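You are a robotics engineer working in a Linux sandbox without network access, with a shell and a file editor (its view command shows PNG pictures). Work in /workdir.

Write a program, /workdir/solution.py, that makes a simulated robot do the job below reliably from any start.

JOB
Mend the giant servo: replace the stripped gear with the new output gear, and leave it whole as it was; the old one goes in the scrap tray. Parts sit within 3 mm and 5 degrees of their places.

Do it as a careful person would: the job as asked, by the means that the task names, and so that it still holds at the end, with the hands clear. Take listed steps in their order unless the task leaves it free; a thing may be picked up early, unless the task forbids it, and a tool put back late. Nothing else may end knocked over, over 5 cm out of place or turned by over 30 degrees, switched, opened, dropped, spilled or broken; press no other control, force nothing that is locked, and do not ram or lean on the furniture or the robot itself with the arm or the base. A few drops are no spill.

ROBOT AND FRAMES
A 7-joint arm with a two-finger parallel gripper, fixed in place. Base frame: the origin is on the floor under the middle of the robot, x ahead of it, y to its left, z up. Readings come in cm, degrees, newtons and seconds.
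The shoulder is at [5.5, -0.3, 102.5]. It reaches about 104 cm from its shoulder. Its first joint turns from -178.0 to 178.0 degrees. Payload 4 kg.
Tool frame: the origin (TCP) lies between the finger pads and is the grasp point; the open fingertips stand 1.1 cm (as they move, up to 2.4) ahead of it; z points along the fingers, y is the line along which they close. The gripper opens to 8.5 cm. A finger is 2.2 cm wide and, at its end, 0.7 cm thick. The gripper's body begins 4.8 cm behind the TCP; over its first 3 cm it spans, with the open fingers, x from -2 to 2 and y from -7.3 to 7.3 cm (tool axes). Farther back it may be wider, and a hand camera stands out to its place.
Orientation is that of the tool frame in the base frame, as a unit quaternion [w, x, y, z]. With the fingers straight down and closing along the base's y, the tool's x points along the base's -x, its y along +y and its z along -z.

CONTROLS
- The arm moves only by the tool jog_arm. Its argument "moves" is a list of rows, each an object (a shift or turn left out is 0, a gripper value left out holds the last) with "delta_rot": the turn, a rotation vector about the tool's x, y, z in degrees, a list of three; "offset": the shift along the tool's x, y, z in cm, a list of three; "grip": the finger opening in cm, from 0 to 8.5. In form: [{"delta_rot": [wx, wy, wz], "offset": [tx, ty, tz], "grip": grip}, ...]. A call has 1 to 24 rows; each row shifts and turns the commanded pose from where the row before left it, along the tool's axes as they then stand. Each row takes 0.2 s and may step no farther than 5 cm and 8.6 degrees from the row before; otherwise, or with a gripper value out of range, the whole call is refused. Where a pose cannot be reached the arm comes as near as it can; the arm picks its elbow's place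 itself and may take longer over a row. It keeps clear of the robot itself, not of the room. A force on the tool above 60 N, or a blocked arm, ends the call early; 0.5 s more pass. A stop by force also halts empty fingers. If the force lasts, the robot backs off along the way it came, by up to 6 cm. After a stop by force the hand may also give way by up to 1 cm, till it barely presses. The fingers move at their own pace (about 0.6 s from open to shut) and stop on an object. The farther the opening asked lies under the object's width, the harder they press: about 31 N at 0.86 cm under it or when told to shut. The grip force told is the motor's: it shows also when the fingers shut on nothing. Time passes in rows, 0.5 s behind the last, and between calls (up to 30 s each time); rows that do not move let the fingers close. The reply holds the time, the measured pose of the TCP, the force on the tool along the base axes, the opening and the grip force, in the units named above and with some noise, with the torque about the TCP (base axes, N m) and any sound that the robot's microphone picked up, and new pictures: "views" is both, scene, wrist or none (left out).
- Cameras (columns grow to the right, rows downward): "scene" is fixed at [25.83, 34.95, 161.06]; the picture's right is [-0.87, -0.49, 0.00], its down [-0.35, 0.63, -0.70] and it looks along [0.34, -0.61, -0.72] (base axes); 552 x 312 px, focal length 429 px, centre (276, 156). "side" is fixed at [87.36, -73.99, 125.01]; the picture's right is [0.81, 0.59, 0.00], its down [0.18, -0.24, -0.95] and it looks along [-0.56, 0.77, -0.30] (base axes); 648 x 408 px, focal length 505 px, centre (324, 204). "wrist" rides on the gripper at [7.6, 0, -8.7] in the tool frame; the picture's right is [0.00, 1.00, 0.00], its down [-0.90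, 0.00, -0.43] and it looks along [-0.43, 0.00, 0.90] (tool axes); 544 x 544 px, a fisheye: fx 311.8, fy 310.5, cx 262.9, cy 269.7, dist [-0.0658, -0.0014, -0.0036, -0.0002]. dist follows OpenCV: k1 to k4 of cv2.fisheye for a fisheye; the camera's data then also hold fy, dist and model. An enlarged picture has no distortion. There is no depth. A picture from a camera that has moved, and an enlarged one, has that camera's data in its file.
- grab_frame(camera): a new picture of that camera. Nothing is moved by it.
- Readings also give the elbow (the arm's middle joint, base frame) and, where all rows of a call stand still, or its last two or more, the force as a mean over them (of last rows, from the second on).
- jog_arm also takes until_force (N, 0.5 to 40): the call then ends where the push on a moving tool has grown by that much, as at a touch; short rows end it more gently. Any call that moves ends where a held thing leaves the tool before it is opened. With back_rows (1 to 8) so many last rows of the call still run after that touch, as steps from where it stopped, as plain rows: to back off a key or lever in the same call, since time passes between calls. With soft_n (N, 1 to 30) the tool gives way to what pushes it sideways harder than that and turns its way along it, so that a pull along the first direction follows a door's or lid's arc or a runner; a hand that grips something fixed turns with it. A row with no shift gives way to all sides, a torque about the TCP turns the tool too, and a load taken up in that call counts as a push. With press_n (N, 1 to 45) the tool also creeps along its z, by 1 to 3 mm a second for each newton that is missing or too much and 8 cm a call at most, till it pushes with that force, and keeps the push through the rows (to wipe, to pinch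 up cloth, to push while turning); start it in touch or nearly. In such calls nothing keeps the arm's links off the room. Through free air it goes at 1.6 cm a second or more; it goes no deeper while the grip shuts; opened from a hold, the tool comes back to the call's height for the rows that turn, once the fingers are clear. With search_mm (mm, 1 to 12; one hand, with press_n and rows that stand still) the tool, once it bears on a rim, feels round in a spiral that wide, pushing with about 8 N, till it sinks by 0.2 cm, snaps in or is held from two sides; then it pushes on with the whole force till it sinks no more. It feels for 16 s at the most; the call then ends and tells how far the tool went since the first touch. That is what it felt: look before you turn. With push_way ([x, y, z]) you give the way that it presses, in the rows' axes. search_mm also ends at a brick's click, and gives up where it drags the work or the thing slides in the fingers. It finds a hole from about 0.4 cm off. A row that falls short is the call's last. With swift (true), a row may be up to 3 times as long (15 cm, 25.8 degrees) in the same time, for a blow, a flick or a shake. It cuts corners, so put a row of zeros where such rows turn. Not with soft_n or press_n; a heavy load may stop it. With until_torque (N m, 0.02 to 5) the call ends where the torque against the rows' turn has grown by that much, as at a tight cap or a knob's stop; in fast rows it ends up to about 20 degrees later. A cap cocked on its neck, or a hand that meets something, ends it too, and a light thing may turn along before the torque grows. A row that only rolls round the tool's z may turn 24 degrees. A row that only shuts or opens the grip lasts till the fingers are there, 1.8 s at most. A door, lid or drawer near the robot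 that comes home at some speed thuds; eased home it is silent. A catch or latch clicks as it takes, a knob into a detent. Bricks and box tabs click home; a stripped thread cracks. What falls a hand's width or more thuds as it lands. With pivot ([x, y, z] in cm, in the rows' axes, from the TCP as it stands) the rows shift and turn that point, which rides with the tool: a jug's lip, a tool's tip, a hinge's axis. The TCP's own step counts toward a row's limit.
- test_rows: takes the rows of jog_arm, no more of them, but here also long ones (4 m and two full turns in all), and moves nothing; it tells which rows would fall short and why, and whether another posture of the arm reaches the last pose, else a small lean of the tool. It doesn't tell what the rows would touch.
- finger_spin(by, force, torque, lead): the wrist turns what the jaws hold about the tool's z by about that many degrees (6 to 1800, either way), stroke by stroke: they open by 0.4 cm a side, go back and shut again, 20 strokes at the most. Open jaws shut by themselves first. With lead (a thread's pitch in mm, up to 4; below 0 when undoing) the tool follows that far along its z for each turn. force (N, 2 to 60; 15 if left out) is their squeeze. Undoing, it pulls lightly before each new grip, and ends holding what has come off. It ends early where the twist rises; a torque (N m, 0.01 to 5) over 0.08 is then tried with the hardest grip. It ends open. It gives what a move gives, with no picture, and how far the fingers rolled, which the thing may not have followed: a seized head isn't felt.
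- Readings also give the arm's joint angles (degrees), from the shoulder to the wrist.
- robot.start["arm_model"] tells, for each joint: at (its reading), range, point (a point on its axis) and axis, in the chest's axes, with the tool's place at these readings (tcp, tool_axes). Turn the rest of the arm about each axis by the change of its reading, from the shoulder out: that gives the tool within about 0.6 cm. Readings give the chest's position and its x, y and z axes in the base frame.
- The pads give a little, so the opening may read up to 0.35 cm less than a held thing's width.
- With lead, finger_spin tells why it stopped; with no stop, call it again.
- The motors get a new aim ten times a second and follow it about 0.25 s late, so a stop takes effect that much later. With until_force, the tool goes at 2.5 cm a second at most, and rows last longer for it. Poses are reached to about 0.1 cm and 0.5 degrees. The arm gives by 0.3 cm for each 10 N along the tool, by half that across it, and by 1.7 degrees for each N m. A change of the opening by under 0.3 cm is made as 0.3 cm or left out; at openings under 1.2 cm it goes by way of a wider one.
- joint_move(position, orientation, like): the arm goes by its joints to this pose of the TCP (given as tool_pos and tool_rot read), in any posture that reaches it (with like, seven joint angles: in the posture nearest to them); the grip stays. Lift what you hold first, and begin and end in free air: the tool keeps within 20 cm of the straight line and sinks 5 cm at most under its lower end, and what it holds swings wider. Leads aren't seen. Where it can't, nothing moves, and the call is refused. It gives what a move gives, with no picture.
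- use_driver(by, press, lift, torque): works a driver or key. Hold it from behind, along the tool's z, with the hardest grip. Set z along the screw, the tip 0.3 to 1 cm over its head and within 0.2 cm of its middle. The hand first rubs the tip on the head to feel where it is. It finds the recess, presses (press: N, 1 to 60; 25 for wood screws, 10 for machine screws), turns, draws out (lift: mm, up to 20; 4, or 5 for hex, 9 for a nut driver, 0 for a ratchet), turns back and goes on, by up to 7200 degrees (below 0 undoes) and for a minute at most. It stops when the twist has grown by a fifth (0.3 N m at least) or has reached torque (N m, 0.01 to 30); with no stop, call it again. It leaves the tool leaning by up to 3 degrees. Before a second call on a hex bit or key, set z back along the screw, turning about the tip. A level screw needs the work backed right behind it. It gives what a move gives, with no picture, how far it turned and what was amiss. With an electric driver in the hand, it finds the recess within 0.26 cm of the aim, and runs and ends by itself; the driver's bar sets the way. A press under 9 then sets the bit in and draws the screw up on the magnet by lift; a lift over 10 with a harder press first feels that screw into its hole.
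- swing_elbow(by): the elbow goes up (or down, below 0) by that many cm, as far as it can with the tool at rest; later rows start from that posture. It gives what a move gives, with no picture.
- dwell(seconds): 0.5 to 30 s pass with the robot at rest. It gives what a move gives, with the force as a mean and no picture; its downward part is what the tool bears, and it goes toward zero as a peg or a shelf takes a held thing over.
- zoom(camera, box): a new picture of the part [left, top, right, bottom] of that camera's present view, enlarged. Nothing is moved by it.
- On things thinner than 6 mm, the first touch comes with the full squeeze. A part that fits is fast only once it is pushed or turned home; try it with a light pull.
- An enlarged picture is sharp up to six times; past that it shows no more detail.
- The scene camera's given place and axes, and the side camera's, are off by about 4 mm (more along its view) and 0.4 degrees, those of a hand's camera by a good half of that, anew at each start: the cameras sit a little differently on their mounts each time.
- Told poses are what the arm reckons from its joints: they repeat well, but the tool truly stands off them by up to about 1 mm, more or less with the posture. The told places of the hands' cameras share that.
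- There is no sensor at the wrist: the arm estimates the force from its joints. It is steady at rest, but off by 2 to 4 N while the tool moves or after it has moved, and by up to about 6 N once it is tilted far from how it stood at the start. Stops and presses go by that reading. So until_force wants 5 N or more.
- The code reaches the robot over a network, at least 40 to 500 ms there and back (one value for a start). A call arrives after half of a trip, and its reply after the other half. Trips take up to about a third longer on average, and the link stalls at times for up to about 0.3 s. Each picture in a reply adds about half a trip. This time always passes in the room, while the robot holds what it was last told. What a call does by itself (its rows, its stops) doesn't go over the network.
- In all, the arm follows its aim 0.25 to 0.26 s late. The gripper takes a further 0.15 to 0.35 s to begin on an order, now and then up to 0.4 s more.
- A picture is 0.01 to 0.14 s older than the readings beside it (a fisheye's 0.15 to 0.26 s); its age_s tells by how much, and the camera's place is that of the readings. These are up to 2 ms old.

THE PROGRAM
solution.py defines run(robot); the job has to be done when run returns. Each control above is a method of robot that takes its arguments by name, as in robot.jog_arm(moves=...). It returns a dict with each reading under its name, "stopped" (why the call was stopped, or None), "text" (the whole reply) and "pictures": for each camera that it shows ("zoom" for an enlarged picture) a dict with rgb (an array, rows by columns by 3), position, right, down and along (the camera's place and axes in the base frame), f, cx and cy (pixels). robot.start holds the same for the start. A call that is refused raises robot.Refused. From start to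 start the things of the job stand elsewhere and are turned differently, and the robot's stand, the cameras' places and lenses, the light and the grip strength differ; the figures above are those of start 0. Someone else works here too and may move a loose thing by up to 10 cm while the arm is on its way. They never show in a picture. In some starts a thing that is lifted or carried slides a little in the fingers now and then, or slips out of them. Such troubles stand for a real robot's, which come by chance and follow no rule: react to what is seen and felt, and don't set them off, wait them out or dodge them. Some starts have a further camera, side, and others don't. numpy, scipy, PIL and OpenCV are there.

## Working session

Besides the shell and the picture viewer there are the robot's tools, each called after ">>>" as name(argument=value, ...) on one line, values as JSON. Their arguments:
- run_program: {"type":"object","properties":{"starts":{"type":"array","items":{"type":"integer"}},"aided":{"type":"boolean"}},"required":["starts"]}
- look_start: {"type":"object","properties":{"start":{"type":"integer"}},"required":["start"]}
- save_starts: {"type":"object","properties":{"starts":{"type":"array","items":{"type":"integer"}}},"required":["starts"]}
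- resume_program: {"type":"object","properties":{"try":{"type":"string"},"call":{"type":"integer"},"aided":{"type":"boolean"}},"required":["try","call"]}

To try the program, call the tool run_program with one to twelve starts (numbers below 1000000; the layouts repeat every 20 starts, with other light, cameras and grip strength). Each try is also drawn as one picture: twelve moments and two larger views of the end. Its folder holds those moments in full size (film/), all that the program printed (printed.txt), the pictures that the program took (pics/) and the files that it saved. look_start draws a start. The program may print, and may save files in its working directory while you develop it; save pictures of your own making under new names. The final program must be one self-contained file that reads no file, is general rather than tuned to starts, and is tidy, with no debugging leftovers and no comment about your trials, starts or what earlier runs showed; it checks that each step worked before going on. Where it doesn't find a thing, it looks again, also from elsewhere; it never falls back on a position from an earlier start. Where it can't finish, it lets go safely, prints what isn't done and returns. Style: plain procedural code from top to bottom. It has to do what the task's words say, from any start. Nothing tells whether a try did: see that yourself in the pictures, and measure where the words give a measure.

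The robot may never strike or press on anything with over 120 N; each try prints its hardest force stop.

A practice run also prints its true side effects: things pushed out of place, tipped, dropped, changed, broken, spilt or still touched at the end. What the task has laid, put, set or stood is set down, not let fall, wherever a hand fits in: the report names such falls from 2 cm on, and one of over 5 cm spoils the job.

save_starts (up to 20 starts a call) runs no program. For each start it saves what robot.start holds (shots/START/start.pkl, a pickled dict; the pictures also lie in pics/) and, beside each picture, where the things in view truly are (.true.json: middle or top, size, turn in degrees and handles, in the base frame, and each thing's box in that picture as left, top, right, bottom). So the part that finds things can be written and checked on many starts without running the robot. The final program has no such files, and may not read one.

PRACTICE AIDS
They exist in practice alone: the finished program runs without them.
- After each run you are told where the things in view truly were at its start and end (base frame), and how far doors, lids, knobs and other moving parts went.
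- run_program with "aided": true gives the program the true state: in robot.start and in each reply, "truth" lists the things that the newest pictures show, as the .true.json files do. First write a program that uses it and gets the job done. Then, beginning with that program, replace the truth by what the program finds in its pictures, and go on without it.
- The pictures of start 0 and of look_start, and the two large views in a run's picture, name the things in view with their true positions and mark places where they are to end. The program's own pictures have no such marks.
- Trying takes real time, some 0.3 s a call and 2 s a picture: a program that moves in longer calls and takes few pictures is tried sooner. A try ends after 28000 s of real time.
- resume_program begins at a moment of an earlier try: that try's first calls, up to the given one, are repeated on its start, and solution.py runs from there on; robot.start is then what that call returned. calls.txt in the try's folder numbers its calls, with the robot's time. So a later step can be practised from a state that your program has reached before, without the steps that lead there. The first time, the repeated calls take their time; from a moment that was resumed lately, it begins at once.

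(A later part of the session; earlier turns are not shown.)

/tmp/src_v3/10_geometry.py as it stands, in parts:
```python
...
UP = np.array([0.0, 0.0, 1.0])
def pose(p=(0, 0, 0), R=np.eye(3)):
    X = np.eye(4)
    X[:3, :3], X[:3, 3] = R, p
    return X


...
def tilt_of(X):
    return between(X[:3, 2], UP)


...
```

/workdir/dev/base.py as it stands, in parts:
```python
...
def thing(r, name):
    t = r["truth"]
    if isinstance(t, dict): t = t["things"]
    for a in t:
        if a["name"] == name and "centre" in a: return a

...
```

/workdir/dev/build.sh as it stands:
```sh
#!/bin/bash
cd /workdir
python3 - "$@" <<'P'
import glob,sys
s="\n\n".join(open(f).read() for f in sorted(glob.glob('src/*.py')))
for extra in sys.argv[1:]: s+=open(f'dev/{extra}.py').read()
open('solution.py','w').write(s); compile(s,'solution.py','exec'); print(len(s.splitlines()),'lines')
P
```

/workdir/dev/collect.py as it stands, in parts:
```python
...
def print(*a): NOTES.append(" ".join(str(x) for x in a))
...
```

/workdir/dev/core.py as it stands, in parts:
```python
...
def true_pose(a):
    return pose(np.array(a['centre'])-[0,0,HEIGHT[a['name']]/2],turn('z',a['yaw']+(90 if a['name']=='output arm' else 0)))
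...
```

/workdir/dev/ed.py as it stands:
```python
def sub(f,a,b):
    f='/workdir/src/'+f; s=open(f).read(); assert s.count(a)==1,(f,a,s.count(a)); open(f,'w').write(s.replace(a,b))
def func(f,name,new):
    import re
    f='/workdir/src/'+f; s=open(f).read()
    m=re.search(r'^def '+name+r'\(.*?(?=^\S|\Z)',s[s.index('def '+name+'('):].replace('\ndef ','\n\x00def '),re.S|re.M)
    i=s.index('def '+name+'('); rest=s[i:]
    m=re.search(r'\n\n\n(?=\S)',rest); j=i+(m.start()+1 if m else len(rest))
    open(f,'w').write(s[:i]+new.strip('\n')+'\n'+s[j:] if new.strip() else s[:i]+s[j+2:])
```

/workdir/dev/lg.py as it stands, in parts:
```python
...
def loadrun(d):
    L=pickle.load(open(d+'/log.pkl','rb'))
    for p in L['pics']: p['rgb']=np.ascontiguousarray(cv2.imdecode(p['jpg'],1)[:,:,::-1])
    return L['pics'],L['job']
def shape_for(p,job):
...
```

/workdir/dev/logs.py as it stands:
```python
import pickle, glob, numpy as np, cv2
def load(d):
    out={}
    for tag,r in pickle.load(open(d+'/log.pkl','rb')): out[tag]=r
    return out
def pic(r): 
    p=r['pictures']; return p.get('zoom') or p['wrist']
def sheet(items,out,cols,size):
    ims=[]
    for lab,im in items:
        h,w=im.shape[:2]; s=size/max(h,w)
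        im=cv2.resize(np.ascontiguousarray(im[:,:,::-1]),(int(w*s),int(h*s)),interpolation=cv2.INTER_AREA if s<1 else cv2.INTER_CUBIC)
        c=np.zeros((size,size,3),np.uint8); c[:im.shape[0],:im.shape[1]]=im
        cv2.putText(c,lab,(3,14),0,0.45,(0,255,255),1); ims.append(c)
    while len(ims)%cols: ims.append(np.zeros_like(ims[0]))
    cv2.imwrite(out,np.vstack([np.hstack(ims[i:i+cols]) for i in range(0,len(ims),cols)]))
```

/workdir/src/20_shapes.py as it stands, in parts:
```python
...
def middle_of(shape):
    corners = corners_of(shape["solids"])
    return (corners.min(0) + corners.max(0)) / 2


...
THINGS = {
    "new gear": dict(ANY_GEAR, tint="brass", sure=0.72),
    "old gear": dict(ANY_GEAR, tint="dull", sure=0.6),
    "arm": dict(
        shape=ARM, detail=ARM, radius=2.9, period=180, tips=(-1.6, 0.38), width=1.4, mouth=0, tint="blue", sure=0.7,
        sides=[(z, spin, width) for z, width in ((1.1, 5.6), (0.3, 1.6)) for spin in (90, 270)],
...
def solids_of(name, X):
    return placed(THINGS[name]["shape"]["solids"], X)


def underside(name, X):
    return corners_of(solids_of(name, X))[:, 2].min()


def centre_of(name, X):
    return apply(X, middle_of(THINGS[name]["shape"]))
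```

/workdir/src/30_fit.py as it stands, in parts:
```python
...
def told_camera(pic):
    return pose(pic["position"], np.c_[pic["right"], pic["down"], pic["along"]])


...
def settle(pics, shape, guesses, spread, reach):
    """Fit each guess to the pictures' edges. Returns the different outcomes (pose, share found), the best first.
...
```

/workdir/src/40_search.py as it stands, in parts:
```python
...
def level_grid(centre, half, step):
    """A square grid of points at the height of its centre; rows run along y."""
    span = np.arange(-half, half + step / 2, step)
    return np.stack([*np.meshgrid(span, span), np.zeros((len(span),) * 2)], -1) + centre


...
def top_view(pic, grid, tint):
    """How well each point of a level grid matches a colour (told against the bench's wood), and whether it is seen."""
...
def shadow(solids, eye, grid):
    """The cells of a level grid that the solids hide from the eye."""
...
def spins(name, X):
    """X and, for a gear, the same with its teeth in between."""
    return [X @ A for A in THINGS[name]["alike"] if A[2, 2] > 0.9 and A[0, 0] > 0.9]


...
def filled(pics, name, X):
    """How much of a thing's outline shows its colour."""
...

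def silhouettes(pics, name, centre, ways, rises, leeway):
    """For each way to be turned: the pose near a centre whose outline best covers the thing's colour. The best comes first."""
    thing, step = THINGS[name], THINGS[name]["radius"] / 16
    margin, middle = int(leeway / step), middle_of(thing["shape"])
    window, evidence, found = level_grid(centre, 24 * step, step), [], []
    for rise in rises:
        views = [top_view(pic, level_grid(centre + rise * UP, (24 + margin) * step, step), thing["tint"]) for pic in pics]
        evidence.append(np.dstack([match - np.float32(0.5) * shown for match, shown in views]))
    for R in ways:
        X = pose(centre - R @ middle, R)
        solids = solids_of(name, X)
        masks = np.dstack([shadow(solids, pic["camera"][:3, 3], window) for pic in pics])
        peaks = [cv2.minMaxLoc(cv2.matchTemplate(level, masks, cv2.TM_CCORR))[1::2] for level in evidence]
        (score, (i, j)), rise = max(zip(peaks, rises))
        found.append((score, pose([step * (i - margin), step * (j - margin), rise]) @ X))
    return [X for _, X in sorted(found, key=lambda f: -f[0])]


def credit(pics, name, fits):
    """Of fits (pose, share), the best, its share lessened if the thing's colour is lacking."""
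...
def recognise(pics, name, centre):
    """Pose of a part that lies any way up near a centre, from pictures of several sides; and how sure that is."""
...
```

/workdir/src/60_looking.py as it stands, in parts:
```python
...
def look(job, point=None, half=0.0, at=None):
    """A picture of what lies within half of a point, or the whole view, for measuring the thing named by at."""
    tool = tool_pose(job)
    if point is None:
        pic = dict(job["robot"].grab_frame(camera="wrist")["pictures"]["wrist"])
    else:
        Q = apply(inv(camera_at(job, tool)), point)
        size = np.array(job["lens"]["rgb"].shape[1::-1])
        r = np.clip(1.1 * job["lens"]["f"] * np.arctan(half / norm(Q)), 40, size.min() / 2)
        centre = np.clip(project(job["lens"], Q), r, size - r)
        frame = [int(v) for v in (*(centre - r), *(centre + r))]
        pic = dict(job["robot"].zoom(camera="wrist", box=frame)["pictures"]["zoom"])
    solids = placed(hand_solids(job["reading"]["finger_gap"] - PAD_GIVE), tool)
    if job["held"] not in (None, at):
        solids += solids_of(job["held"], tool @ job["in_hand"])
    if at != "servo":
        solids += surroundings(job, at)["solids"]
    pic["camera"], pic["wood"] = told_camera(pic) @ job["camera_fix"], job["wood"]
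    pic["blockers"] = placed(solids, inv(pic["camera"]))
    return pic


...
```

```bash
cd /workdir && cat dev/core.py; cat runs/014_start43/notes.txt | cut -c1-200 | head -60; python3 dev/lg.py runs/014_start43 3 400 12r 13r 14r 12 13 14
```

```text
import glob, sys
HEAD='''from itertools import product
import cv2
import numpy as np
from numpy.linalg import inv, norm
from scipy.optimize import least_squares
from scipy.spatial.transform import Rotation
'''
exec(HEAD)
for _f in sorted(glob.glob('/workdir/src/[1-9]*.py')): exec(compile(open(_f).read(),_f,'exec'))
from logs import load, pic as getpic, sheet
def overlay(pic, shape, M, col=(255,0,255), im=None):
    im = pic['rgb'].copy() if im is None else im
    seen, uv, n, sc = edges_in_view(pic, shape, M)
    for p in uv: cv2.circle(im, (int(round(p[0]*8)), int(round(p[1]*8))), 9, col, -1, cv2.LINE_AA, 3)
    return im
def truth(r, name):
    for a in r['truth']:
        if a['name']==name and 'centre' in a: return a
import pickle, json, time
def shot_truth(s,cam='scene'):
    return dict(truth=json.load(open(glob.glob(f'/workdir/shots/{s}/**/*{cam}*.true.json',recursive=True)[0]))['things'])
RUNS=sorted(glob.glob('/workdir/runs/007_*')+glob.glob('/workdir/runs/008_*'))
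CAL=pickle.load(open('/workdir/dev/cal.pkl','rb')) if glob.glob('/workdir/dev/cal.pkl') else {}
CAL={('/workdir/'+k if not k.startswith('/') else k):v for k,v in CAL.items()}
NOMCAM=pose([7.6,0,-8.7],np.array([[0,1,0],[-.902,0,-.431],[-.431,0,.902]]).T)
def prep(d,L,k,gap=8.5):
    p=dict(getpic(L[k])); C=CAL[d][0]; told=told_camera(p); p['camera']=told@C; p['tool']=told@inv(NOMCAM)
    p['blockers']=placed(hand_solids(gap),inv(NOMCAM@C)); return p
def draw_solids(p,solids,im=None,col=(0,255,0)):
    im=p['rgb'].copy() if im is None else im
    for f,c in solids:
        pts=np.vstack([c[i]+(c[j]-c[i])*t for i in range(len(c)) for j in range(i) for t in (0,.25,.5,.75,1)]); pts=pts[pts[:,2]>0.5]
        if len(pts): cv2.polylines(im,[cv2.convexHull(np.clip(project(p,pts),-3000,3000).astype(np.int32))],True,col,1,cv2.LINE_AA)
    return im

HEIGHT={'output gear':1.4,'stripped gear':1.4,'gear cover':3.05,'output arm':1.3}
SH={'output gear':GEAR,'stripped gear':GEAR,'gear cover':COVER,'output arm':ARM}
def true_pose(a):
    return pose(np.array(a['centre'])-[0,0,HEIGHT[a['name']]/2],turn('z',a['yaw']+(90 if a['name']=='output arm' else 0)))
def wood_of(d,L): return wood_colour(prep(d,L,'overview.full'),CAL[d][1])
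def sh_err(X,a):
    return np.round(apply(X,[0,0,HEIGHT[a['name']]/2])-a['centre'],2), round(between(X[:3,2],np.array([0,0,1.]))), a['tilt'], round(wrap(heading(X[:,0])-a['yaw']))
fit_servo p1 share 0.87/0.87 [53.87, -12.65, 86.38] h-90.3 t0.3
fit_servo p2 share 0.91/0.91 [54.05, -12.52, 86.41] h-90.3 t0.3
fit_servo p3 share 0.88/0.88 [53.75, -12.46, 86.38] h-90.3 t0.3
fit_servo p4 share 0.81/0.81 [53.92, -12.58, 86.4] h-90.3 t0.3
#14 t42.9 [53.95, -10.59, 96.38] F [-0.5, -0.8, 0.8] gap 0.0  TOUCH 
calibrated [53.93, -12.43, 85.93] h-90.3 t0.0 fix [-0.08, -0.13, 0.44] [0.11, -0.13, -0.06]
examine arm p5 share 0.92/0.92 fill 0.84 [53.81, -14.06, 93.91] h-0.4 t1.6 TRUE d[-0.18, 0.05, -0.14] dyaw-0 tilt0
find tray #17 t46.2
  tray 0.90 [56.37, -26.15, 85.93] h0.0 t0.0 TRUE d[-0.13, -0.15, -0.09] dyaw90 tilt0
find new gear #23 t61.5
  recognise new gear p14 score 0.24 fill 0.93 from [0.1, 0.2, 1.2] S[-11.1, -4.4, -0.5] t164 TRUE d[-0.03, -0.12, -1.31] dyaw-142 tilt0
  recognise new gear p17 score 0.03 fill 1.00 from [-2.4, 0.7, -1.8] S[11.6, 2.2, 2.9] t159 TRUE d[6.46, -22.86, 2.11] dyaw-69 tilt0
  recognise new gear p20 score 0.03 fill 1.00 from [0.5, 1.5, -2.2] S[12.5, 4.8, 3.3] t165 TRUE d[9.07, -23.72, 2.53] dyaw-169 tilt0
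  recognise new gear p26 score 0.27 fill 0.91 from [0.2, 0.1, 1.3] S[-11.1, -4.6, -0.6] t168 TRUE d[-0.22, -0.08, -1.33] dyaw71 tilt0
  recognise new gear p29 score 0.01 fill 1.00 from [-2.4, 1.3, -1.1] S[12.7, 2.2, 2.2] t170 TRUE d[6.47, -23.97, 1.47] dyaw-71 tilt0
  recognise new gear p32 score 0.04 fill 1.00 from [0.8, 1.4, -4.2] S[12.9, 4.5, 5.3] t34 TRUE d[8.73, -24.14, 4.57] dyaw-0 tilt0
  recognise new gear p35 score 0.04 fill 1.00 from [-2.2, -0.0, -0.7] S[15.9, 2.0, 1.8] t13 TRUE d[6.23, -27.18, 1.01] dyaw-57 tilt0
  recognise new gear p41 score 0.24 fill 0.91 from [-0.0, -0.1, 1.3] S[-11.1, -4.3, -0.6] t163 TRUE d[0.06, -0.11, -1.39] dyaw-8 tilt0
  recognise new gear p44 score 0.01 fill 1.00 from [-2.3, 1.1, -2.2] S[11.8, 2.3, 3.3] t153 TRUE d[6.6, -23.06, 2.58] dyaw-68 tilt0
  recognise new gear p47 score 0.02 fill 1.00 from [0.7, 2.5, -1.1] S[13.4, 4.5, 2.2] t162 TRUE d[8.8, -24.69, 1.38] dyaw-166 tilt0
  recognise new gear p50 score 0.03 fill 1.00 from [-2.2, 0.0, 0.4] S[16.0, 2.0, 0.7] t2 TRUE d[6.21, -27.23, -0.08] dyaw117 tilt0
  recognise new gear p53 score 0.04 fill 1.00 from [1.2, -1.1, -3.2] S[15.1, 3.9, 4.3] t156 TRUE d[8.11, -26.4, 3.55] dyaw46 tilt0
  recognise new gear p59 score 0.22 fill 0.92 from [0.3, 0.1, 1.3] S[-11.2, -4.6, -0.6] t166 TRUE d[-0.25, -0.05, -1.42] dyaw52 tilt0
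  recognise new gear p62 score 0.03 fill 1.00 from [0.9, 1.2, -2.6] S[12.1, 4.3, 3.7] t159 TRUE d[8.61, -23.39, 2.88] dyaw124 tilt0
  recognise new gear p65 score 0.02 fill 1.00 from [-2.5, 0.4, -1.6] S[11.7, 2.3, 2.7] t152 TRUE d[6.53, -22.9, 1.94] dyaw-75 tilt0
  recognise new gear p68 score 0.04 fill 1.00 from [1.3, -0.8, -3.3] S[15.1, 4.0, 4.4] t155 TRUE d[8.2, -26.38, 3.66] dyaw47 tilt0
  recognise new gear p71 score 0.04 fill 1.00 from [-2.0, -0.1, 0.4] S[15.8, 1.8, 0.7] t20 TRUE d[6.07, -27.06, -0.06] dyaw152 tilt0
  recognise new gear p74 score -0.04 fill 0.45 from [0.5, -2.5, -0.2] S[-21.5, 26.6, 0.9] t98 TRUE d[30.99, 10.08, 0.16] dyaw-76 tilt0
  recognise new gear p80 score 0.25 fill 0.92 from [0.2, -0.1, 1.3] S[-11.1, -4.5, -0.6] t170 TRUE d[-0.13, -0.08, -1.37] dyaw71 tilt0
  recognise new gear p83 score 0.02 fill 1.00 from [-2.4, 0.7, -2.1] S[11.7, 2.1, 3.2] t150 TRUE d[6.39, -22.93, 2.41] dyaw-67 tilt0
  recognise new gear p86 score 0.05 fill 1.00 from [-2.9, 0.0, -1.1] S[16.0, 2.7, 2.2] t154 TRUE d[6.92, -27.23, 1.41] dyaw41 tilt0
  recognise new gear p89 score 0.02 fill 1.00 from [0.6, 2.2, -1.6] S[13.4, 4.5, 2.7] t161 TRUE d[8.71, -24.65, 1.94] dyaw-69 tilt0
  recognise new gear p92 score 0.04 fill 0.98 from [1.9, -0.2, -3.7] S[15.7, 2.9, 4.8] t27 TRUE d[7.13, -26.96, 4.03] dyaw-14 tilt0
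cpu 355 t 728.4 pics 93 calls 191 j2min 15.6 j3max 38.5 j6max 108.4
```

View /workdir/dev/s.png

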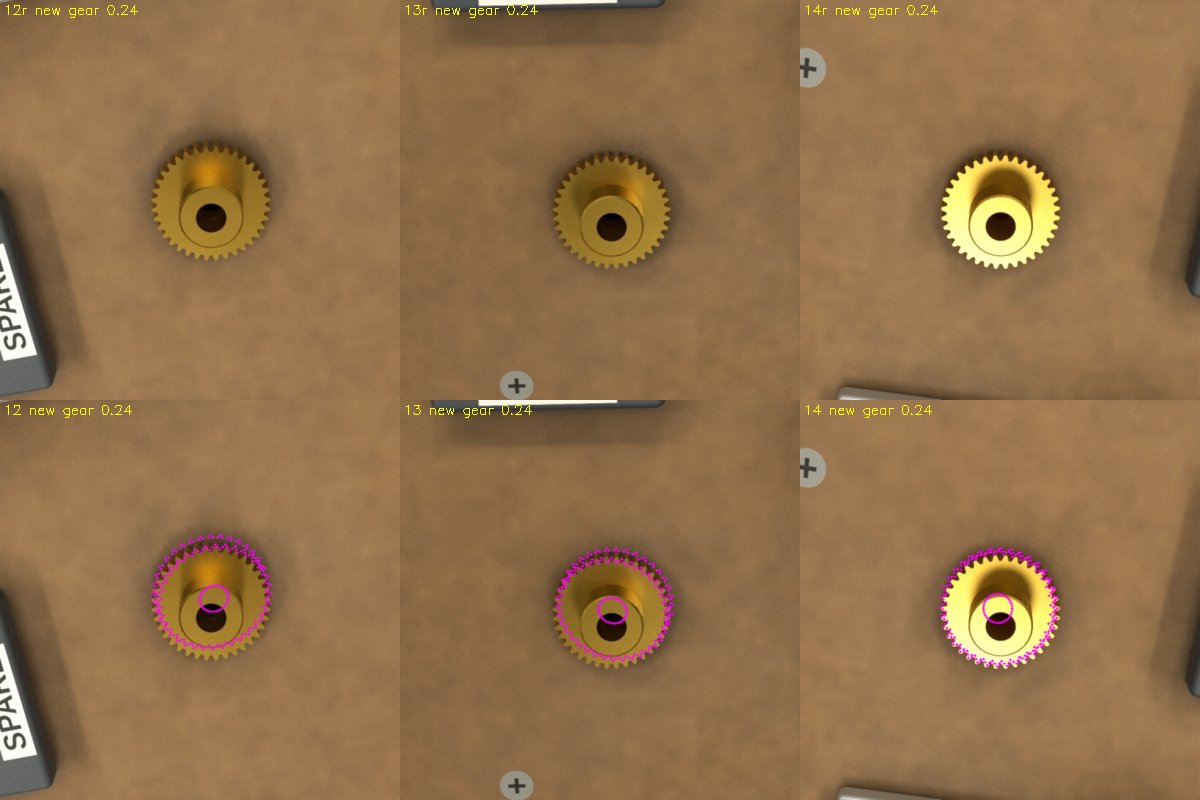

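```bash
cd /workdir && cat > dev/t1.py <<'E'
from lg import *
P,job=loadrun('runs/014_start43')
k=14; pics=P[k-2:k+1]; name='new gear'; centre=P[k]['guess']; thing=THINGS[name]
tr=P[k]['truth']['output gear']; print(tr)
def show(X): return np.round(centre_of(name,X)-tr['centre'],2), round(tilt_of(X))
t=time.time()
S=silhouettes(pics, name, centre, thing["turns"][::len(thing["turns"]) // 40 + 1], np.arange(-2.5, 2.6, 0.5), 2.5)
print([show(X) for X in S[:5]],time.time()-t)
X=S[0]
S=silhouettes(pics, name, centre_of(name, X), thing["turns"], [-0.5, 0, 0.5], thing["radius"] / 3)
for X in S[:12]: print(show(X))
print(time.time()-t)
T=true_pose(tr)
for X in spins(name,T): print([ (show(a),round(b,2)) for a,b in settle(pics,thing['detail'],[X],[0.4]*3+[6]*3,0.2)])
print([ (show(a),round(b,2)) for a,b in settle(pics,thing['shape'],[T],[0.4]*3+[6]*3,0.2)])
ims=[]
for p in pics:
    m,s=top_view(p,level_grid(np.array(tr['centre']),3,0.02),'brass'); ims.append(('m',np.dstack([m*255]*3).astype(np.uint8)))
sheet(ims,'/workdir/dev/s.png',3,300)
E
cd dev && cd .. && PYTHONPATH=dev python3 dev/t1.py
```

```text
Traceback (most recent call last):
  File "/workdir/dev/t1.py", line 1, in <module>
    from lg import *
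  File "/workdir/dev/lg.py", line 2, in <module>
    from core import *
  File "/workdir/dev/core.py", line 9, in <module>
    exec(HEAD)
    ~~~~^^^^^^
  File "<string>", line 2, in <module>
ModuleNotFoundError: No module named 'cv2'
```

View /workdir/dev/s.png

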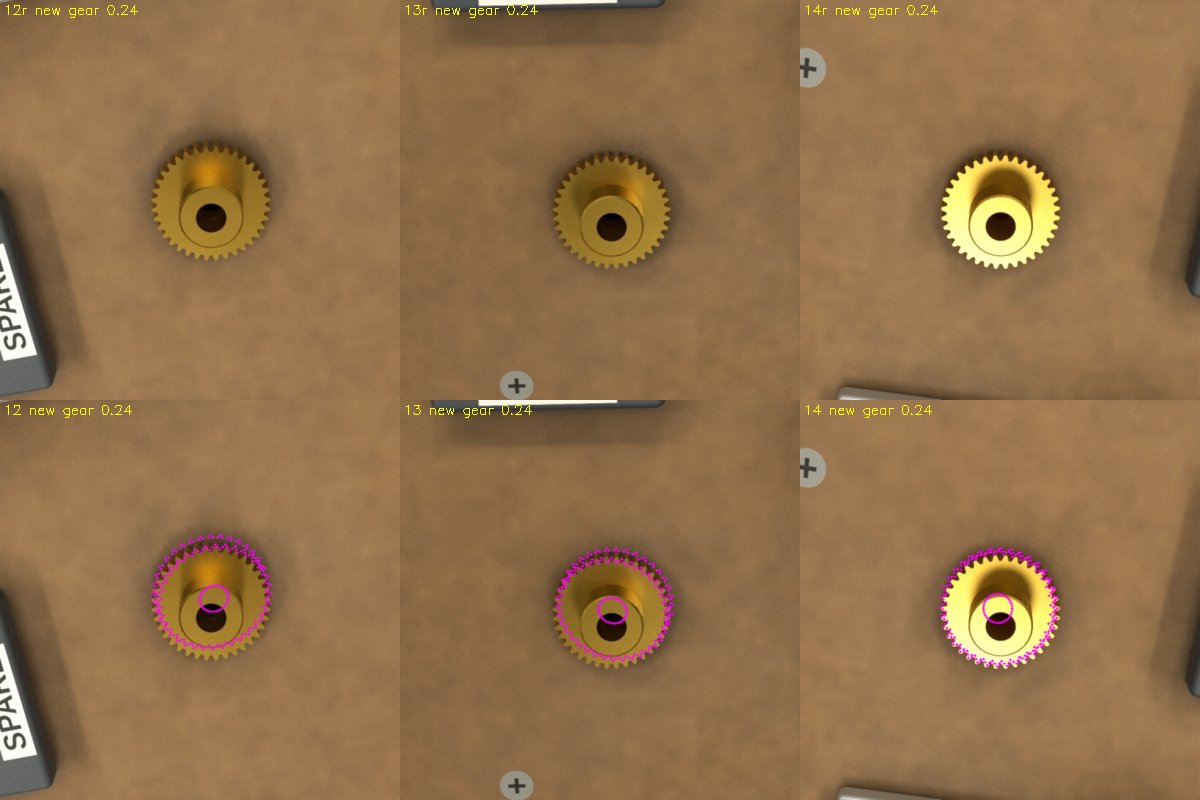

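```bash
cd /workdir && python3 dev/t1.py
```

```text
{'name': 'output gear', 'centre': [49.6, -1.2, 86.7], 'size': [2.4, 2.4, 1.4], 'yaw': -110.0, 'tilt': 0, 'foot_top_z': [86.0, 87.4]}
[(array([-0.07, -0.04, -1.07]), 165), (array([-0.07,  0.14, -1.07]), 165), (array([-0.15,  0.05, -1.07]), 165), (array([-0.33, -0.04, -1.07]), 150), (array([ 0.02, -0.13, -1.07]), 150)] 4.238934755325317
(array([-0.07, -0.04, -1.07]), 165)
(array([-0.15, -0.04, -1.07]), 165)
(array([-0.07,  0.05, -1.07]), 180)
(array([-0.15,  0.14, -1.07]), 165)
(array([-0.15, -0.04, -1.07]), 165)
(array([-0.15, -0.04, -1.07]), 165)
(array([-0.15,  0.14, -1.07]), 165)
(array([-0.07,  0.14, -1.07]), 165)
(array([ 0.02,  0.05, -1.07]), 165)
(array([ 0.02,  0.05, -1.07]), 165)
(array([ 0.02,  0.14, -1.07]), 165)
(array([ 0.02,  0.14, -1.07]), 165)
5.819077014923096
[((array([-0.02, -0.03, -0.03]), 6), np.float64(0.36))]
[((array([-0.07,  0.04, -0.09]), 0), np.float64(0.84))]
[((array([-0.07,  0.04, -0.09]), 0), np.float64(0.84))]
[((array([-0.07,  0.04, -0.09]), 0), np.float64(0.84))]
[((array([-0.04,  0.05, -0.14]), 3), np.float64(0.56))]
```

```bash
cd /workdir && cat > dev/e1.py <<'E'
from ed import *
func('40_search.py','silhouettes','''
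def silhouettes(pics, name, centre, ways, rises, leeway):
    """For each way to be turned: the pose near a centre whose outline best covers the thing's colour. The best comes first."""
    thing, step = THINGS[name], THINGS[name]["radius"] / 16
    margin, middle = int(leeway / step), middle_of(thing["shape"])
    window, evidence, found = level_grid(centre, 24 * step, step), [], []
    for rise in rises:
        views = [top_view(pic, level_grid(centre + rise * UP, (24 + margin) * step, step), thing["tint"]) for pic in pics]
        evidence.append(np.dstack([match - np.float32(0.5) * shown for match, shown in views]))
    for R in ways:
        X = pose(centre - R @ middle, R)
        solids = solids_of(name, X)
        masks = np.dstack([shadow(solids, pic["camera"][:3, 3], window) for pic in pics])
        lowest = min(pics[0]["bench"] - 0.35 - underside(name, X), max(rises))
        (score, (i, j)), rise = max((cv2.minMaxLoc(cv2.matchTemplate(level, masks, cv2.TM_CCORR))[1::2], rise)
                                    for level, rise in zip(evidence, rises) if rise >= lowest)
        found.append((score, pose([step * (i - margin), step * (j - margin), rise]) @ X))
    return [X for _, X in sorted(found, key=lambda f: -f[0])]
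''')
sub('40_search.py','thing["turns"], [-0.5, 0, 0.5], thing["radius"] / 3)','thing["turns"], np.arange(-1.2, 1.3, 0.4), thing["radius"] / 3)')
sub('60_looking.py','''pic["camera"], pic["wood"] = told_camera(pic) @ job["camera_fix"], job["wood"]''','''pic.update(camera=told_camera(pic) @ job["camera_fix"], wood=job["wood"], bench=job["bench"])''')
E
python3 dev/e1.py
sed -i "s/    return L\['pics'\],L\['job'\]/    for p in L['pics']: p.setdefault('bench',L['job']['bench'])\n    return L['pics'],L['job']/" dev/lg.py
cat > dev/t2.py <<'E'
from lg import *
N={"new gear": "output gear", "old gear": "stripped gear", "arm": "output arm", "cover": "gear cover"}
def cases(d,maxd=3):
    P,job=loadrun(d)
    for k,p in enumerate(P):
        if 'guess' in p and isinstance(p['guess'],np.ndarray) and p['guess'].shape==(3,):
            name=p['at']; tr=p['truth'].get(N[name])
            if tr and norm(p['guess']-tr['centre'])<maxd: yield k,P[k-2:k+1],name,p['guess'],tr
if __name__=='__main__':
  for d in sorted(sum([glob.glob('/workdir/runs/'+a+'*') for a in sys.argv[1:]],[])):
    for k,pics,name,c,tr in cases(d):
        t=time.time(); X,s=recognise(pics,name,c)
        print(d[-11:],k,name,f"{s:.2f} fill {filled(pics,name,X):.2f}",np.round(centre_of(name,X)-tr['centre'],2),round(tilt_of(X)),tr['tilt'],f"{time.time()-t:.0f}s",flush=True)
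E
python3 dev/t2.py 014
```

```text
014_start43 14 new gear 0.84 fill 0.94 [-0.07  0.05 -0.09] 0 0 16s
014_start43 26 new gear 0.85 fill 0.94 [-0.11  0.04 -0.06] 0 0 13s
014_start43 41 new gear 0.85 fill 0.94 [-0.08  0.02 -0.06] 0 0 13s
014_start43 59 new gear 0.85 fill 0.93 [-0.07  0.03 -0.06] 0 0 13s
014_start43 80 new gear 0.85 fill 0.93 [-0.09  0.02 -0.03] 0 0 12s
```

```bash
cd /workdir && dev/build.sh wrap drop
```

```text
1539 lines
```

>>> run_program(starts=[43,44,45,46], aided=true)

```text
start 43: the program ran to its end; ended at 949 s after 266 calls; force stops 0; side effects: none; picture: runs/015_start43/film.png
truly, at the start (base frame, cm): output gear middle [49.6, -1.2, 86.7], turned -110.0 degrees; gear cover middle [54.0, -12.5, 92.5], turned -90.0 degrees; output arm middle [54.0, -14.1, 94.7], turned -90.0 degrees; scrap tray top [56.5, -26.0, 86.4], turned -90.0 degrees; vice screw bar middle [32.5, -43.0, 90.6], turned to 0.0 degrees (shut 0.0, open -200.0); vice jaw middle [39.9, -43.0, 93.0], slid to 0.0 (shut 0.0, open 8.0)
truly, at the end (base frame, cm): output gear middle [49.6, -1.2, 86.7], turned -110.0 degrees; gear cover middle [63.2, -2.2, 87.7], turned 158.0 degrees; output arm middle [57.2, 8.3, 86.6], turned 150.0 degrees; stripped gear middle [54.0, -14.1, 93.0], turned -90.0 degrees; scrap tray top [56.5, -26.0, 86.4], turned -90.0 degrees; bench scale tare button middle [68.9, -17.0, 87.9], slid to -0.0 (shut 0.0, open 0.2); flux brush middle [68.8, -26.5, 86.4], turned 90.0 degrees; bench scale middle [77.5, -11.5, 86.9], turned -90.0 degrees; green splitter board middle [75.0, -26.0, 86.7], turned -90.0 degrees; scrap tray middle [56.5, -26.0, 87.0], turned -90.0 degrees; flux jar lid middle [84.5, -25.2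, 88.4], turned -90.0 degrees; soldering iron middle [77.7, -36.0, 90.3], turned -90.0 degrees; flux jar middle [84.5, -25.2, 87.2], turned -90.0 degrees; test servo lead middle [71.4, 1.8, 86.1]; iron stand middle [77.5, -36.0, 88.6], turned -90.0 degrees; spare part peg middle [56.5, 0.0, 87.2], turned -90.0 degrees
truly, parts that move: vice screw bar turns from 0 (shut) to -200 (open) degrees: 0 at the start, 0 to 0 on the way, 0 at the end; vice jaw slides from 0 (shut) to 80 (open) mm: 0 at the start, 0 to 0 on the way, 0 at the end; bench scale tare button slides from 0 (shut) to 2 (open) mm: -0 at the start, -0 to -0 on the way, -0 at the end; servo horn turns from -62 (shut) to 62 (open) degrees: 20 at the start, 20 to 20 on the way, 20 at the end; aileron trim knob turns from -90 (shut) to 90 (open) degrees: -0 at the start, -0 to -0 on the way, -0 at the end; tester knob turns from -120 (shut) to 120 (open) degrees: -0 at the start, -0 to -0 on the way, -0 at the end; tester switch turns from -12 (shut) to 12 (open) degrees: -12 at the start, -12 to -12 on the way, -12 at the end; aileron stick turns from 0 (shut) to 25 (open) degrees: 0 at the start, 0 to 0 on the way, 0 at the end
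Stopped, because the cover is nowhere to be seen. Not done: take the cover off, put the stripped gear in the scrap tray, fit the new gear, put the cover back, put the arm back, see that the stripped gear is still in the tray.

start 44: the program ran to its end; ended at 1596 s after 451 calls; force stops 0; side effects: giant worn was dropped, not set down; picture: runs/015_start44/film.png
truly, at the start (base frame, cm): output gear middle [55.1, 7.4, 87.0], turned 123.0 degrees; gear cover middle [64.0, 2.5, 92.5], turned -90.0 degrees; output arm middle [64.0, 0.9, 94.7], turned -90.0 degrees; scrap tray top [66.5, -11.0, 86.4], turned -90.0 degrees; vice jaw middle [50.0, -28.0, 93.0], slid to 0.0 (shut 0.0, open 8.0); vice screw bar middle [42.5, -28.0, 90.6], turned to 0.0 degrees (shut 0.0, open -200.0); scrap tray middle [66.5, -11.0, 87.0], turned -90.0 degrees; spare part peg middle [66.5, 15.0, 87.2], turned -90.0 degrees
truly, at the end (base frame, cm): output gear middle [55.1, 7.4, 87.0], turned 123.0 degrees; gear cover middle [55.0, 19.9, 87.5], turned 171.0 degrees; output arm middle [60.7, 21.4, 86.6], turned -102.0 degrees; stripped gear middle [65.9, -3.1, 87.5], turned -110.0 degrees; scrap tray top [66.5, -11.0, 86.4], turned -90.0 degrees; scrap tray middle [66.5, -11.0, 87.0], turned -90.0 degrees; vice jaw middle [50.0, -28.0, 93.0], slid to 0.0 (shut 0.0, open 8.0); bench scale tare button middle [78.9, -2.0, 87.9], slid to -0.0 (shut 0.0, open 0.2); flux brush middle [78.8, -11.5, 86.4], turned 90.0 degrees; soldering iron middle [87.7, -21.0, 90.3], turned -90.0 degrees; green splitter board middle [85.0, -11.0, 86.7], turned -90.0 degrees; vice screw bar middle [42.5, -28.0, 90.6], turned to 0.0 degrees (shut 0.0, open -200.0);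 spare part peg middle [66.5, 15.0, 87.2], turned -90.0 degrees; iron stand middle [87.5, -21.0, 88.6], turned -90.0 degrees; bench scale middle [87.5, 3.5, 86.9], turned -90.0 degrees; solder reel middle [84.5, -29.8, 87.2], turned -70.0 degrees
truly, parts that move: vice jaw slides from 0 (shut) to 80 (open) mm: 0 at the start, 0 to 0 on the way, 0 at the end; vice screw bar turns from 0 (shut) to -200 (open) degrees: 0 at the start, 0 to 0 on the way, 0 at the end; bench scale tare button slides from 0 (shut) to 2 (open) mm: -0 at the start, -0 to -0 on the way, -0 at the end; servo horn turns from -62 (shut) to 62 (open) degrees: 20 at the start, 20 to 20 on the way, 20 at the end; aileron trim knob turns from -90 (shut) to 90 (open) degrees: -0 at the start, -0 to -0 on the way, -0 at the end; tester knob turns from -120 (shut) to 120 (open) degrees: -0 at the start, -0 to -0 on the way, -0 at the end; tester switch turns from -12 (shut) to 12 (open) degrees: -12 at the start, -12 to -12 on the way, -12 at the end; aileron stick turns from 0 (shut) to 25 (open) degrees: 0 at the start, 0 to 0 on the way, 0 at the end
Stopped, because the old gear did not get into the tray. Not done: put the stripped gear in the scrap tray, fit the new gear, put the cover back, put the arm back, see that the stripped gear is still in the tray.

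start 45: the program ran to its end; ended at 1491 s after 443 calls; force stops 0; side effects: giant worn was dropped, not set down; picture: runs/015_start45/film.png
truly, at the start (base frame, cm): output gear middle [56.8, 23.0, 86.7], turned -145.0 degrees; gear cover middle [49.0, 2.5, 92.5], turned -90.0 degrees; output arm middle [49.0, 0.9, 94.7], turned -90.0 degrees; scrap tray top [51.5, -11.0, 86.4], turned -90.0 degrees; spare part peg middle [51.5, 15.0, 87.2], turned -90.0 degrees; scrap tray middle [51.5, -11.0, 87.0], turned -90.0 degrees; servo horn middle [66.9, 23.8, 90.1], turned to 20.0 degrees (shut -62.0, open 62.0); bench scale tare button middle [63.9, -2.0, 87.9], slid to -0.0 (shut 0.0, open 0.2); test servo lead middle [66.4, 16.8, 86.1]; black test servo middle [66.5, 25.0, 87.9], turned -90.0 degrees
truly, at the end (base frame, cm): output gear middle [56.8, 23.0, 86.7], turned -145.0 degrees; gear cover middle [50.2, 28.9, 87.5], turned -90.0 degrees; output arm middle [45.4, 21.3, 86.6], turned -90.0 degrees; stripped gear middle [47.7, -5.3, 86.9], turned -174.0 degrees; scrap tray top [51.5, -11.0, 86.4], turned -90.0 degrees; spare part peg middle [51.5, 15.0, 87.2], turned -90.0 degrees; scrap tray middle [51.5, -11.0, 87.0], turned -90.0 degrees; bench scale tare button middle [63.9, -2.0, 87.9], slid to -0.0 (shut 0.0, open 0.2); flux brush middle [63.8, -11.5, 86.4], turned 90.0 degrees; test servo lead middle [66.4, 16.8, 86.1]; bench scale middle [72.5, 3.5, 86.9], turned -90.0 degrees; green splitter board middle [70.0, -11.0, 86.7], turned -90.0 degrees; servo horn middle [66.9, 23.8, 90.1], turned to 20.0 degrees (shut -62.0, open 62.0); black test servo middle [66.5, 25.0, 87.9], turned -90.0 degrees; soldering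 iron middle [72.7, -21.0, 90.3], turned -90.0 degrees; test servo plug middle [73.3, 17.5, 86.1], turned -37.0 degrees
truly, parts that move: servo horn turns from -62 (shut) to 62 (open) degrees: 20 at the start, 20 to 20 on the way, 20 at the end; bench scale tare button slides from 0 (shut) to 2 (open) mm: -0 at the start, -0 to -0 on the way, -0 at the end; vice jaw slides from 0 (shut) to 80 (open) mm: 0 at the start, 0 to 0 on the way, 0 at the end; aileron trim knob turns from -90 (shut) to 90 (open) degrees: -0 at the start, -0 to -0 on the way, -0 at the end; tester knob turns from -120 (shut) to 120 (open) degrees: -0 at the start, -0 to -0 on the way, -0 at the end; tester switch turns from -12 (shut) to 12 (open) degrees: -12 at the start, -12 to -12 on the way, -12 at the end; aileron stick turns from 0 (shut) to 25 (open) degrees: 0 at the start, 0 to 0 on the way, 0 at the end; transmitter switch turns from -12 (shut) to 12 (open) degrees: -12 at the start, -12 to -12 on the way, -12 at the end
Stopped, because the old gear did not get into the tray. Not done: put the stripped gear in the scrap tray, fit the new gear, put the cover back, put the arm back, see that the stripped gear is still in the tray.

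start 46: the program ran to its end; ended at 1404 s after 396 calls; force stops 0; side effects: giant cover on the floor; picture: runs/015_start46/film.png
truly, at the start (base frame, cm): output gear middle [64.9, 7.3, 86.7], turned -83.0 degrees; gear cover middle [64.0, -7.5, 92.5], turned -90.0 degrees; output arm middle [64.0, -9.1, 94.7], turned -90.0 degrees; scrap tray top [66.5, -21.0, 86.4], turned -90.0 degrees
truly, at the end (base frame, cm): output gear middle [64.0, -9.1, 93.0], turned -153.0 degrees; gear cover middle [37.9, -13.0, 1.7], turned -18.0 degrees; output arm middle [65.0, 17.1, 86.6], turned -91.0 degrees; stripped gear middle [66.4, -20.8, 87.1], turned -64.0 degrees; scrap tray top [66.5, -21.0, 86.4], turned -90.0 degrees; bench scale tare button middle [78.9, -12.0, 87.9], slid to -0.0 (shut 0.0, open 0.2); test servo lead middle [81.4, 6.9, 86.1]; bench scale middle [87.5, -6.5, 86.9], turned -90.0 degrees; servo horn middle [81.9, 13.9, 90.1], turned to 20.0 degrees (shut -62.0, open 62.0); black test servo middle [81.5, 15.0, 87.9], turned -90.0 degrees; spare part peg middle [61.2, 9.7, 87.2], turned -88.0 degrees; test servo plug middle [88.3, 7.5, 86.1], turned -37.0 degrees; flux brush middle [78.8, -21.5, 86.4], turned 90.0 degrees; scrap tray middle [66.5, -21.0, 87.0], turned -90.0 degrees; green splitter board middle [85.0, -21.0, 86.7], turned -90.0 degrees; tester knob middle [92.3, 14.8, 89.4], turned to -0.0 degrees (shut -120.0, open 120.0)
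truly, parts that move: bench scale tare button slides from 0 (shut) to 2 (open) mm: -0 at the start, -0 to -0 on the way, -0 at the end; servo horn turns from -62 (shut) to 62 (open) degrees: 20 at the start, 20 to 20 on the way, 20 at the end; vice jaw slides from 0 (shut) to 80 (open) mm: 0 at the start, 0 to 0 on the way, 0 at the end; aileron trim knob turns from -90 (shut) to 90 (open) degrees: -0 at the start, -0 to -0 on the way, -0 at the end; tester knob turns from -120 (shut) to 120 (open) degrees: -0 at the start, -0 to -0 on the way, -0 at the end; tester switch turns from -12 (shut) to 12 (open) degrees: -12 at the start, -12 to -12 on the way, -12 at the end; aileron stick turns from 0 (shut) to 25 (open) degrees: 0 at the start, 0 to 0 on the way, 0 at the end; flap lever turns from -25 (shut) to 25 (open) degrees: -25 at the start, -25 to -25 on the way, -25 at the end
Stopped, because the cover is nowhere to be seen. Not done: put the cover back, put the arm back, see that the stripped gear is still in the tray.
```

```bash
cd /workdir && for s in 43 44; do python3 dev/sum.py 015_start$s | cut -c1-190 | head -48; done
```

```text
== 015_start43 cpu 418 t 948.7 pics 115 calls 266 j2min 19.3 j3max 71.4 j6max 110.5 {'pick_up': 3, 'find': 4, 'put_on': 0, 'line_up': 0, 'set_aside': 3, 'press_home': 0}
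   recognise new gear p14 score 0.87 fill 0.94 from [0.1, 0.0, -0.0] S[-11.3, -4.5, 0.7] t0 TRUE d[-0.09, 0.04, -0.05] dyaw104 tilt0
   INJECTED DROP
   LOST {'arm'} at S[-0.7, -1.8, 14.4] t124.5
   -> set_aside False
   recognise arm p21 score 0.81 fill 0.80 from [0.2, 0.1, 0.9] S[-16.9, -4.3, -0.2] t1 TRUE d[-0.03, -0.01, -0.88] dyaw-180 tilt180
   examine arm p22 share 0.80/0.80 fill 0.76 [49.63, 4.52, 85.08] h57.0 t0.2 TRUE d[-0.06, 0.02, -0.87] dyaw-180 tilt180
   grip True p23 share 0.79/0.79 H [0.66, -0.08, 2.86] z[0.03, 0.0, -1.0] TRUE d[-0.04, 0.08, -0.89] dyaw180 tilt180
   INJECTED DROP
   LOST {'cover'} at S[-8.7, 4.2, 13.3] t225.9
   -> set_aside False
   recognise cover p30 score 0.53 fill 0.90 from [0.8, -0.2, 0.1] S[-10.3, 9.1, 1.4] t90 TRUE d[-0.09, 0.05, -0.36] dyaw179 tilt90
   recognise cover p33 score 0.23 fill 0.76 from [-2.4, 1.0, -1.1] S[-11.3, 5.3, 2.6] t99 TRUE d[-3.91, 1.04, 0.87] dyaw-0 tilt90
   recognise cover p36 score 0.42 fill 0.60 from [0.6, 3.2, 1.0] S[-0.9, 0.1, 5.0] t82 TRUE d[-9.21, -9.37, 3.2] dyaw110 tilt90
   recognise cover p42 score 0.61 fill 0.88 from [0.7, -0.5, -0.2] S[-10.4, 9.2, 1.7] t90 TRUE d[-0.06, 0.09, -0.04] dyaw-1 tilt90
   recognise cover p45 score 0.22 fill 0.77 from [-2.6, 1.1, -1.1] S[-11.5, 5.5, 2.6] t94 TRUE d[-3.75, 1.19, 0.86] dyaw0 tilt90
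   recognise cover p48 score 0.11 fill 0.44 from [0.3, 2.6, 0.6] S[-1.9, 0.2, 1.5] t1 TRUE d[-9.1, -8.31, -0.31] dyaw-69 tilt90
   recognise cover p51 score -0.09 fill 0.41 from [0.3, 0.4, -1.6] S[-22.5, 17.5, 3.1] t89 TRUE d[8.36, 12.18, 1.31] dyaw53 tilt90
   recognise cover p57 score 0.50 fill 0.90 from [0.8, -0.2, -0.2] S[-10.3, 9.1, 1.8] t93 TRUE d[-0.14, 0.02, -0.02] dyaw-0 tilt90
   recognise cover p60 score 0.20 fill 0.85 from [-2.5, 0.7, -0.0] S[-11.6, 5.4, 1.6] t81 TRUE d[-3.78, 1.32, -0.21] dyaw-180 tilt90
   recognise cover p63 score 0.28 fill 0.57 from [0.2, 1.8, 1.3] S[-2.3, 0.5, 4.7] t9 TRUE d[-8.76, -7.97, 2.91] dyaw112 tilt90
   recognise cover p66 score -0.09 fill 0.41 from [0.4, 0.2, -1.7] S[-22.5, 17.5, 3.3] t90 TRUE d[8.3, 12.12, 1.49] dyaw136 tilt90
   recognise cover p69 score 0.06 fill 0.41 from [0.3, -2.3, 2.1] S[1.2, -0.3, 4.4] t16 TRUE d[-9.58, -11.41, 2.58] dyaw-68 tilt90
   recognise cover p75 score 0.25 fill 0.86 from [2.9, -0.9, -0.2] S[-10.9, 6.7, 1.8] t72 TRUE d[-2.49, 0.66, 0.0] dyaw-4 tilt90
   recognise cover p78 score 0.16 fill 0.83 from [-1.6, 0.7, 0.2] S[-11.9, 4.7, 1.3] t87 TRUE d[-4.52, 1.58, -0.44] dyaw-174 tilt90
   recognise cover p81 score 0.12 fill 0.45 from [1.6, 1.6, -0.7] S[-2.0, 0.1, 2.8] t91 TRUE d[-9.16, -8.27, 1.03] dyaw-69 tilt90
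   recognise cover p84 score -0.02 fill 0.42 from [0.3, 0.3, -1.2] S[-22.8, 17.3, 2.8] t100 TRUE d[8.14, 12.51, 0.99] dyaw18 tilt90
   recognise cover p87 score -0.41 fill 0.21 from [0.7, 4.6, -4.0] S[-17.0, 3.2, 6.0] t102 TRUE d[-6.02, 6.74, 4.26] dyaw-106 tilt90
   recognise cover p90 score 0.19 fill 0.82 from [-0.5, -4.1, -0.6] S[-4.7, 14.9, 2.1] t142 TRUE d[5.67, -5.61, 0.35] dyaw-69 tilt90
   UNTWIST joint_move [-12.3, 21.2, -13.5, 63.7, 4.7, 95.6, -3.6]
   recognise cover p96 score 0.47 fill 0.92 from [1.4, -0.4, 0.3] S[-10.2, 9.0, 1.2] t80 TRUE d[-0.21, -0.06, -0.58] dyaw-1 tilt90
   recognise cover p99 score 0.22 fill 0.81 from [-2.8, 0.6, -0.8] S[-11.7, 5.7, 2.3] t81 TRUE d[-3.5, 1.42, 0.54] dyaw1 tilt90
   recognise cover p102 score 0.35 fill 0.71 from [-0.2, 1.0, 1.7] S[-3.3, 0.2, 4.3] t86 TRUE d[-9.1, -6.92, 2.57] dyaw-82 tilt90
   recognise cover p105 score -0.05 fill 0.41 from [0.3, -0.1, -1.3] S[-22.5, 17.3, 2.8] t99 TRUE d[8.15, 12.16, 1.07] dyaw-141 tilt90
   recognise cover p108 score -0.41 fill 0.23 from [0.6, 4.7, -4.0] S[-16.9, 3.0, 6.0] t86 TRUE d[-6.17, 6.61, 4.25] dyaw-66 tilt90
   recognise cover p111 score 0.43 fill 0.61 from [-0.0, -2.9, 2.4] S[0.1, -0.0, 6.0] t80 TRUE d[-9.29, -10.3, 4.2] dyaw112 tilt90
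   recognise cover p114 score 0.22 fill 0.73 from [0.5, -3.8, 0.3] S[1.1, 14.5, 1.2] t166 TRUE d[5.2, -11.44, -0.56] dyaw-69 tilt90
== 015_start44 cpu 706 t 1596.4 pics 207 calls 451 j2min 27.3 j3max 63.6 j6max 113.4 {'pick_up': 16, 'find': 17, 'put_on': 0, 'line_up': 0, 'set_aside': 2, 'press_home': 0}
   recognise new gear p14 score 0.87 fill 0.96 from [0.2, 0.1, -0.3] S[-4.9, -8.9, 1.0] t15 TRUE d[-0.11, 0.04, -0.05] dyaw34 tilt16
   INJECTED DROP
   LOST {'cover'} at S[-4.6, -1.0, 14.8] t153.8
   -> set_aside False
   recognise cover p23 score 0.80 fill 0.86 from [0.8, 0.0, 0.1] S[-17.4, -9.0, 1.4] t180 TRUE d[-0.11, 0.06, -0.13] dyaw0 tilt180
   INJECTED DROP
   LOST {'old gear'} at S[5.6, 0.8, 14.5] t213.4
   recognise old gear p31 score 0.55 fill 0.85 from [-0.1, 0.1, -0.3] S[5.7, 1.9, 1.5] t121 TRUE d[-0.12, -0.02, 0.03] dyaw-89 tilt122
   recognise old gear p34 score -0.30 fill 0.01 from [0.7, -1.7, 2.6] S[-1.4, -0.8, 5.5] t114 TRUE d[-2.75, 7.02, 3.98] dyaw59 tilt122
   recognise old gear p37 score -0.12 fill 0.04 from [0.1, -1.2, -0.6] S[10.9, 6.7, 1.3] t90 TRUE d[4.67, -5.23, -0.26] dyaw25 tilt122
   plan_grip None
   -> pick_up False
   recognise old gear p44 score 0.56 fill 0.86 from [-0.1, 0.1, -0.3] S[5.7, 1.9, 1.5] t121 TRUE d[-0.11, -0.01, 0.01] dyaw-52 tilt122
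   recognise old gear p47 score -0.24 fill 0.02 from [-0.9, -2.2, -0.0] S[10.6, -0.9, 0.7] t83 TRUE d[-2.87, -4.93, -0.79] dyaw151 tilt122
   recognise old gear p50 score -0.17 fill 0.01 from [-0.7, -0.2, 2.0] S[-0.2, 0.7, 6.1] t78 TRUE d[-1.28, 5.84, 4.63] dyaw150 tilt122
   plan_grip None
   -> pick_up False
   recognise old gear p57 score 0.55 fill 0.85 from [-0.1, 0.1, -0.3] S[5.7, 1.9, 1.6] t121 TRUE d[-0.12, -0.01, 0.04] dyaw-52 tilt122
   recognise old gear p60 score -0.02 fill 0.06 from [-0.6, -0.8, 1.8] S[-0.5, 0.6, 6.3] t83 TRUE d[-1.41, 6.14, 4.76] dyaw171 tilt122
   recognise old gear p63 score -0.28 fill 0.06 from [-0.0, -2.0, -0.1] S[10.1, -1.8, 0.8] t97 TRUE d[-3.75, -4.43, -0.69] dyaw41 tilt122
   plan_grip None
   -> pick_up False
   recognise old gear p70 score 0.55 fill 0.85 from [-0.2, 0.1, -0.3] S[5.6, 1.9, 1.6] t121 TRUE d[-0.1, 0.01, 0.07] dyaw-70 tilt122
   recognise old gear p73 score -0.24 fill 0.03 from [0.2, -1.9, 0.0] S[10.6, -1.9, 0.7] t92 TRUE d[-3.9, -4.95, -0.82] dyaw43 tilt122
   recognise old gear p76 score -0.20 fill 0.01 from [-0.7, 0.0, 2.3] S[0.1, 0.7, 5.8] t91 TRUE d[-1.34, 5.6, 4.27] dyaw-174 tilt122
   plan_grip None
   -> pick_up False
   UNTWIST joint_move [-2.2, 41.1, 3.2, 28.8, -2.4, 108.2, 101.2]
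   recognise old gear p83 score 0.55 fill 0.86 from [-0.1, 0.1, -0.3] S[5.7, 1.9, 1.6] t121 TRUE d[-0.11, -0.0, 0.03] dyaw-89 tilt122
   recognise old gear p86 score -0.01 fill 0.02 from [-0.6, -0.0, 2.1] S[0.0, 0.6, 6.0] t83 TRUE d[-1.38, 5.64, 4.53] dyaw104 tilt122
   recognise old gear p89 score -0.17 fill 0.04 from [-1.8, -1.4, -0.2] S[10.1, 0.0, 0.9] t99 TRUE d[-1.94, -4.47, -0.59] dyaw-157 tilt122
   plan_grip None
   -> pick_up False
   recognise old gear p96 score 0.55 fill 0.86 from [-0.1, 0.1, -0.3] S[5.6, 1.9, 1.5] t121 TRUE d[-0.12, 0.01, 0.02] dyaw-89 tilt122
   recognise old gear p99 score -0.07 fill 0.09 from [-0.6, -0.2, 1.7] S[-0.1, 0.6, 6.4] t83 TRUE d[-1.41, 5.76, 4.85] dyaw157 tilt122
   recognise old gear p102 score -0.29 fill 0.02 from [-0.0, -2.4, -0.5] S[10.2, -1.8, 1.2] t93 TRUE d[-3.74, -4.5, -0.37] dyaw82 tilt122
   plan_grip None
   -> pick_up False
   recognise old gear p109 score 0.56 fill 0.86 from [-0.1, 0.1, -0.3] S[5.6, 1.9, 1.6] t121 TRUE d[-0.12, 0.01, 0.03] dyaw-89 tilt122
   recognise old gear p112 score -0.33 fill 0.03 from [-0.9, -2.6, -0.0] S[10.2, -0.9, 0.7] t88 TRUE d[-2.84, -4.53, -0.81] dyaw153 tilt122
   recognise old gear p115 score -0.21 fill 0.06 from [-0.7, -1.3, 1.6] S[-1.0, 0.7, 6.5] t70 TRUE d[-1.27, 6.67, 4.95] dyaw131 tilt122
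   plan_grip None
   -> pick_up False
   recognise old gear p122 score 0.57 fill 0.85 from [-0.1, 0.1, -0.3] S[5.7, 1.9, 1.6] t121 TRUE d[-0.12, -0.02, 0.04] dyaw-89 tilt122
   recognise old gear p125 score 0.07 fill 0.01 from [-0.5, -0.1, 2.0] S[-0.3, 0.5, 6.1] t84 TRUE d[-1.45, 5.91, 4.54] dyaw90 tilt122
   recognise old gear p128 score -0.25 fill 0.04 from [-0.9, -1.8, 0.2] S[10.2, -0.8, 0.5] t86 TRUE d[-2.81, -4.56, -0.99] dyaw51 tilt122
   plan_grip None
```

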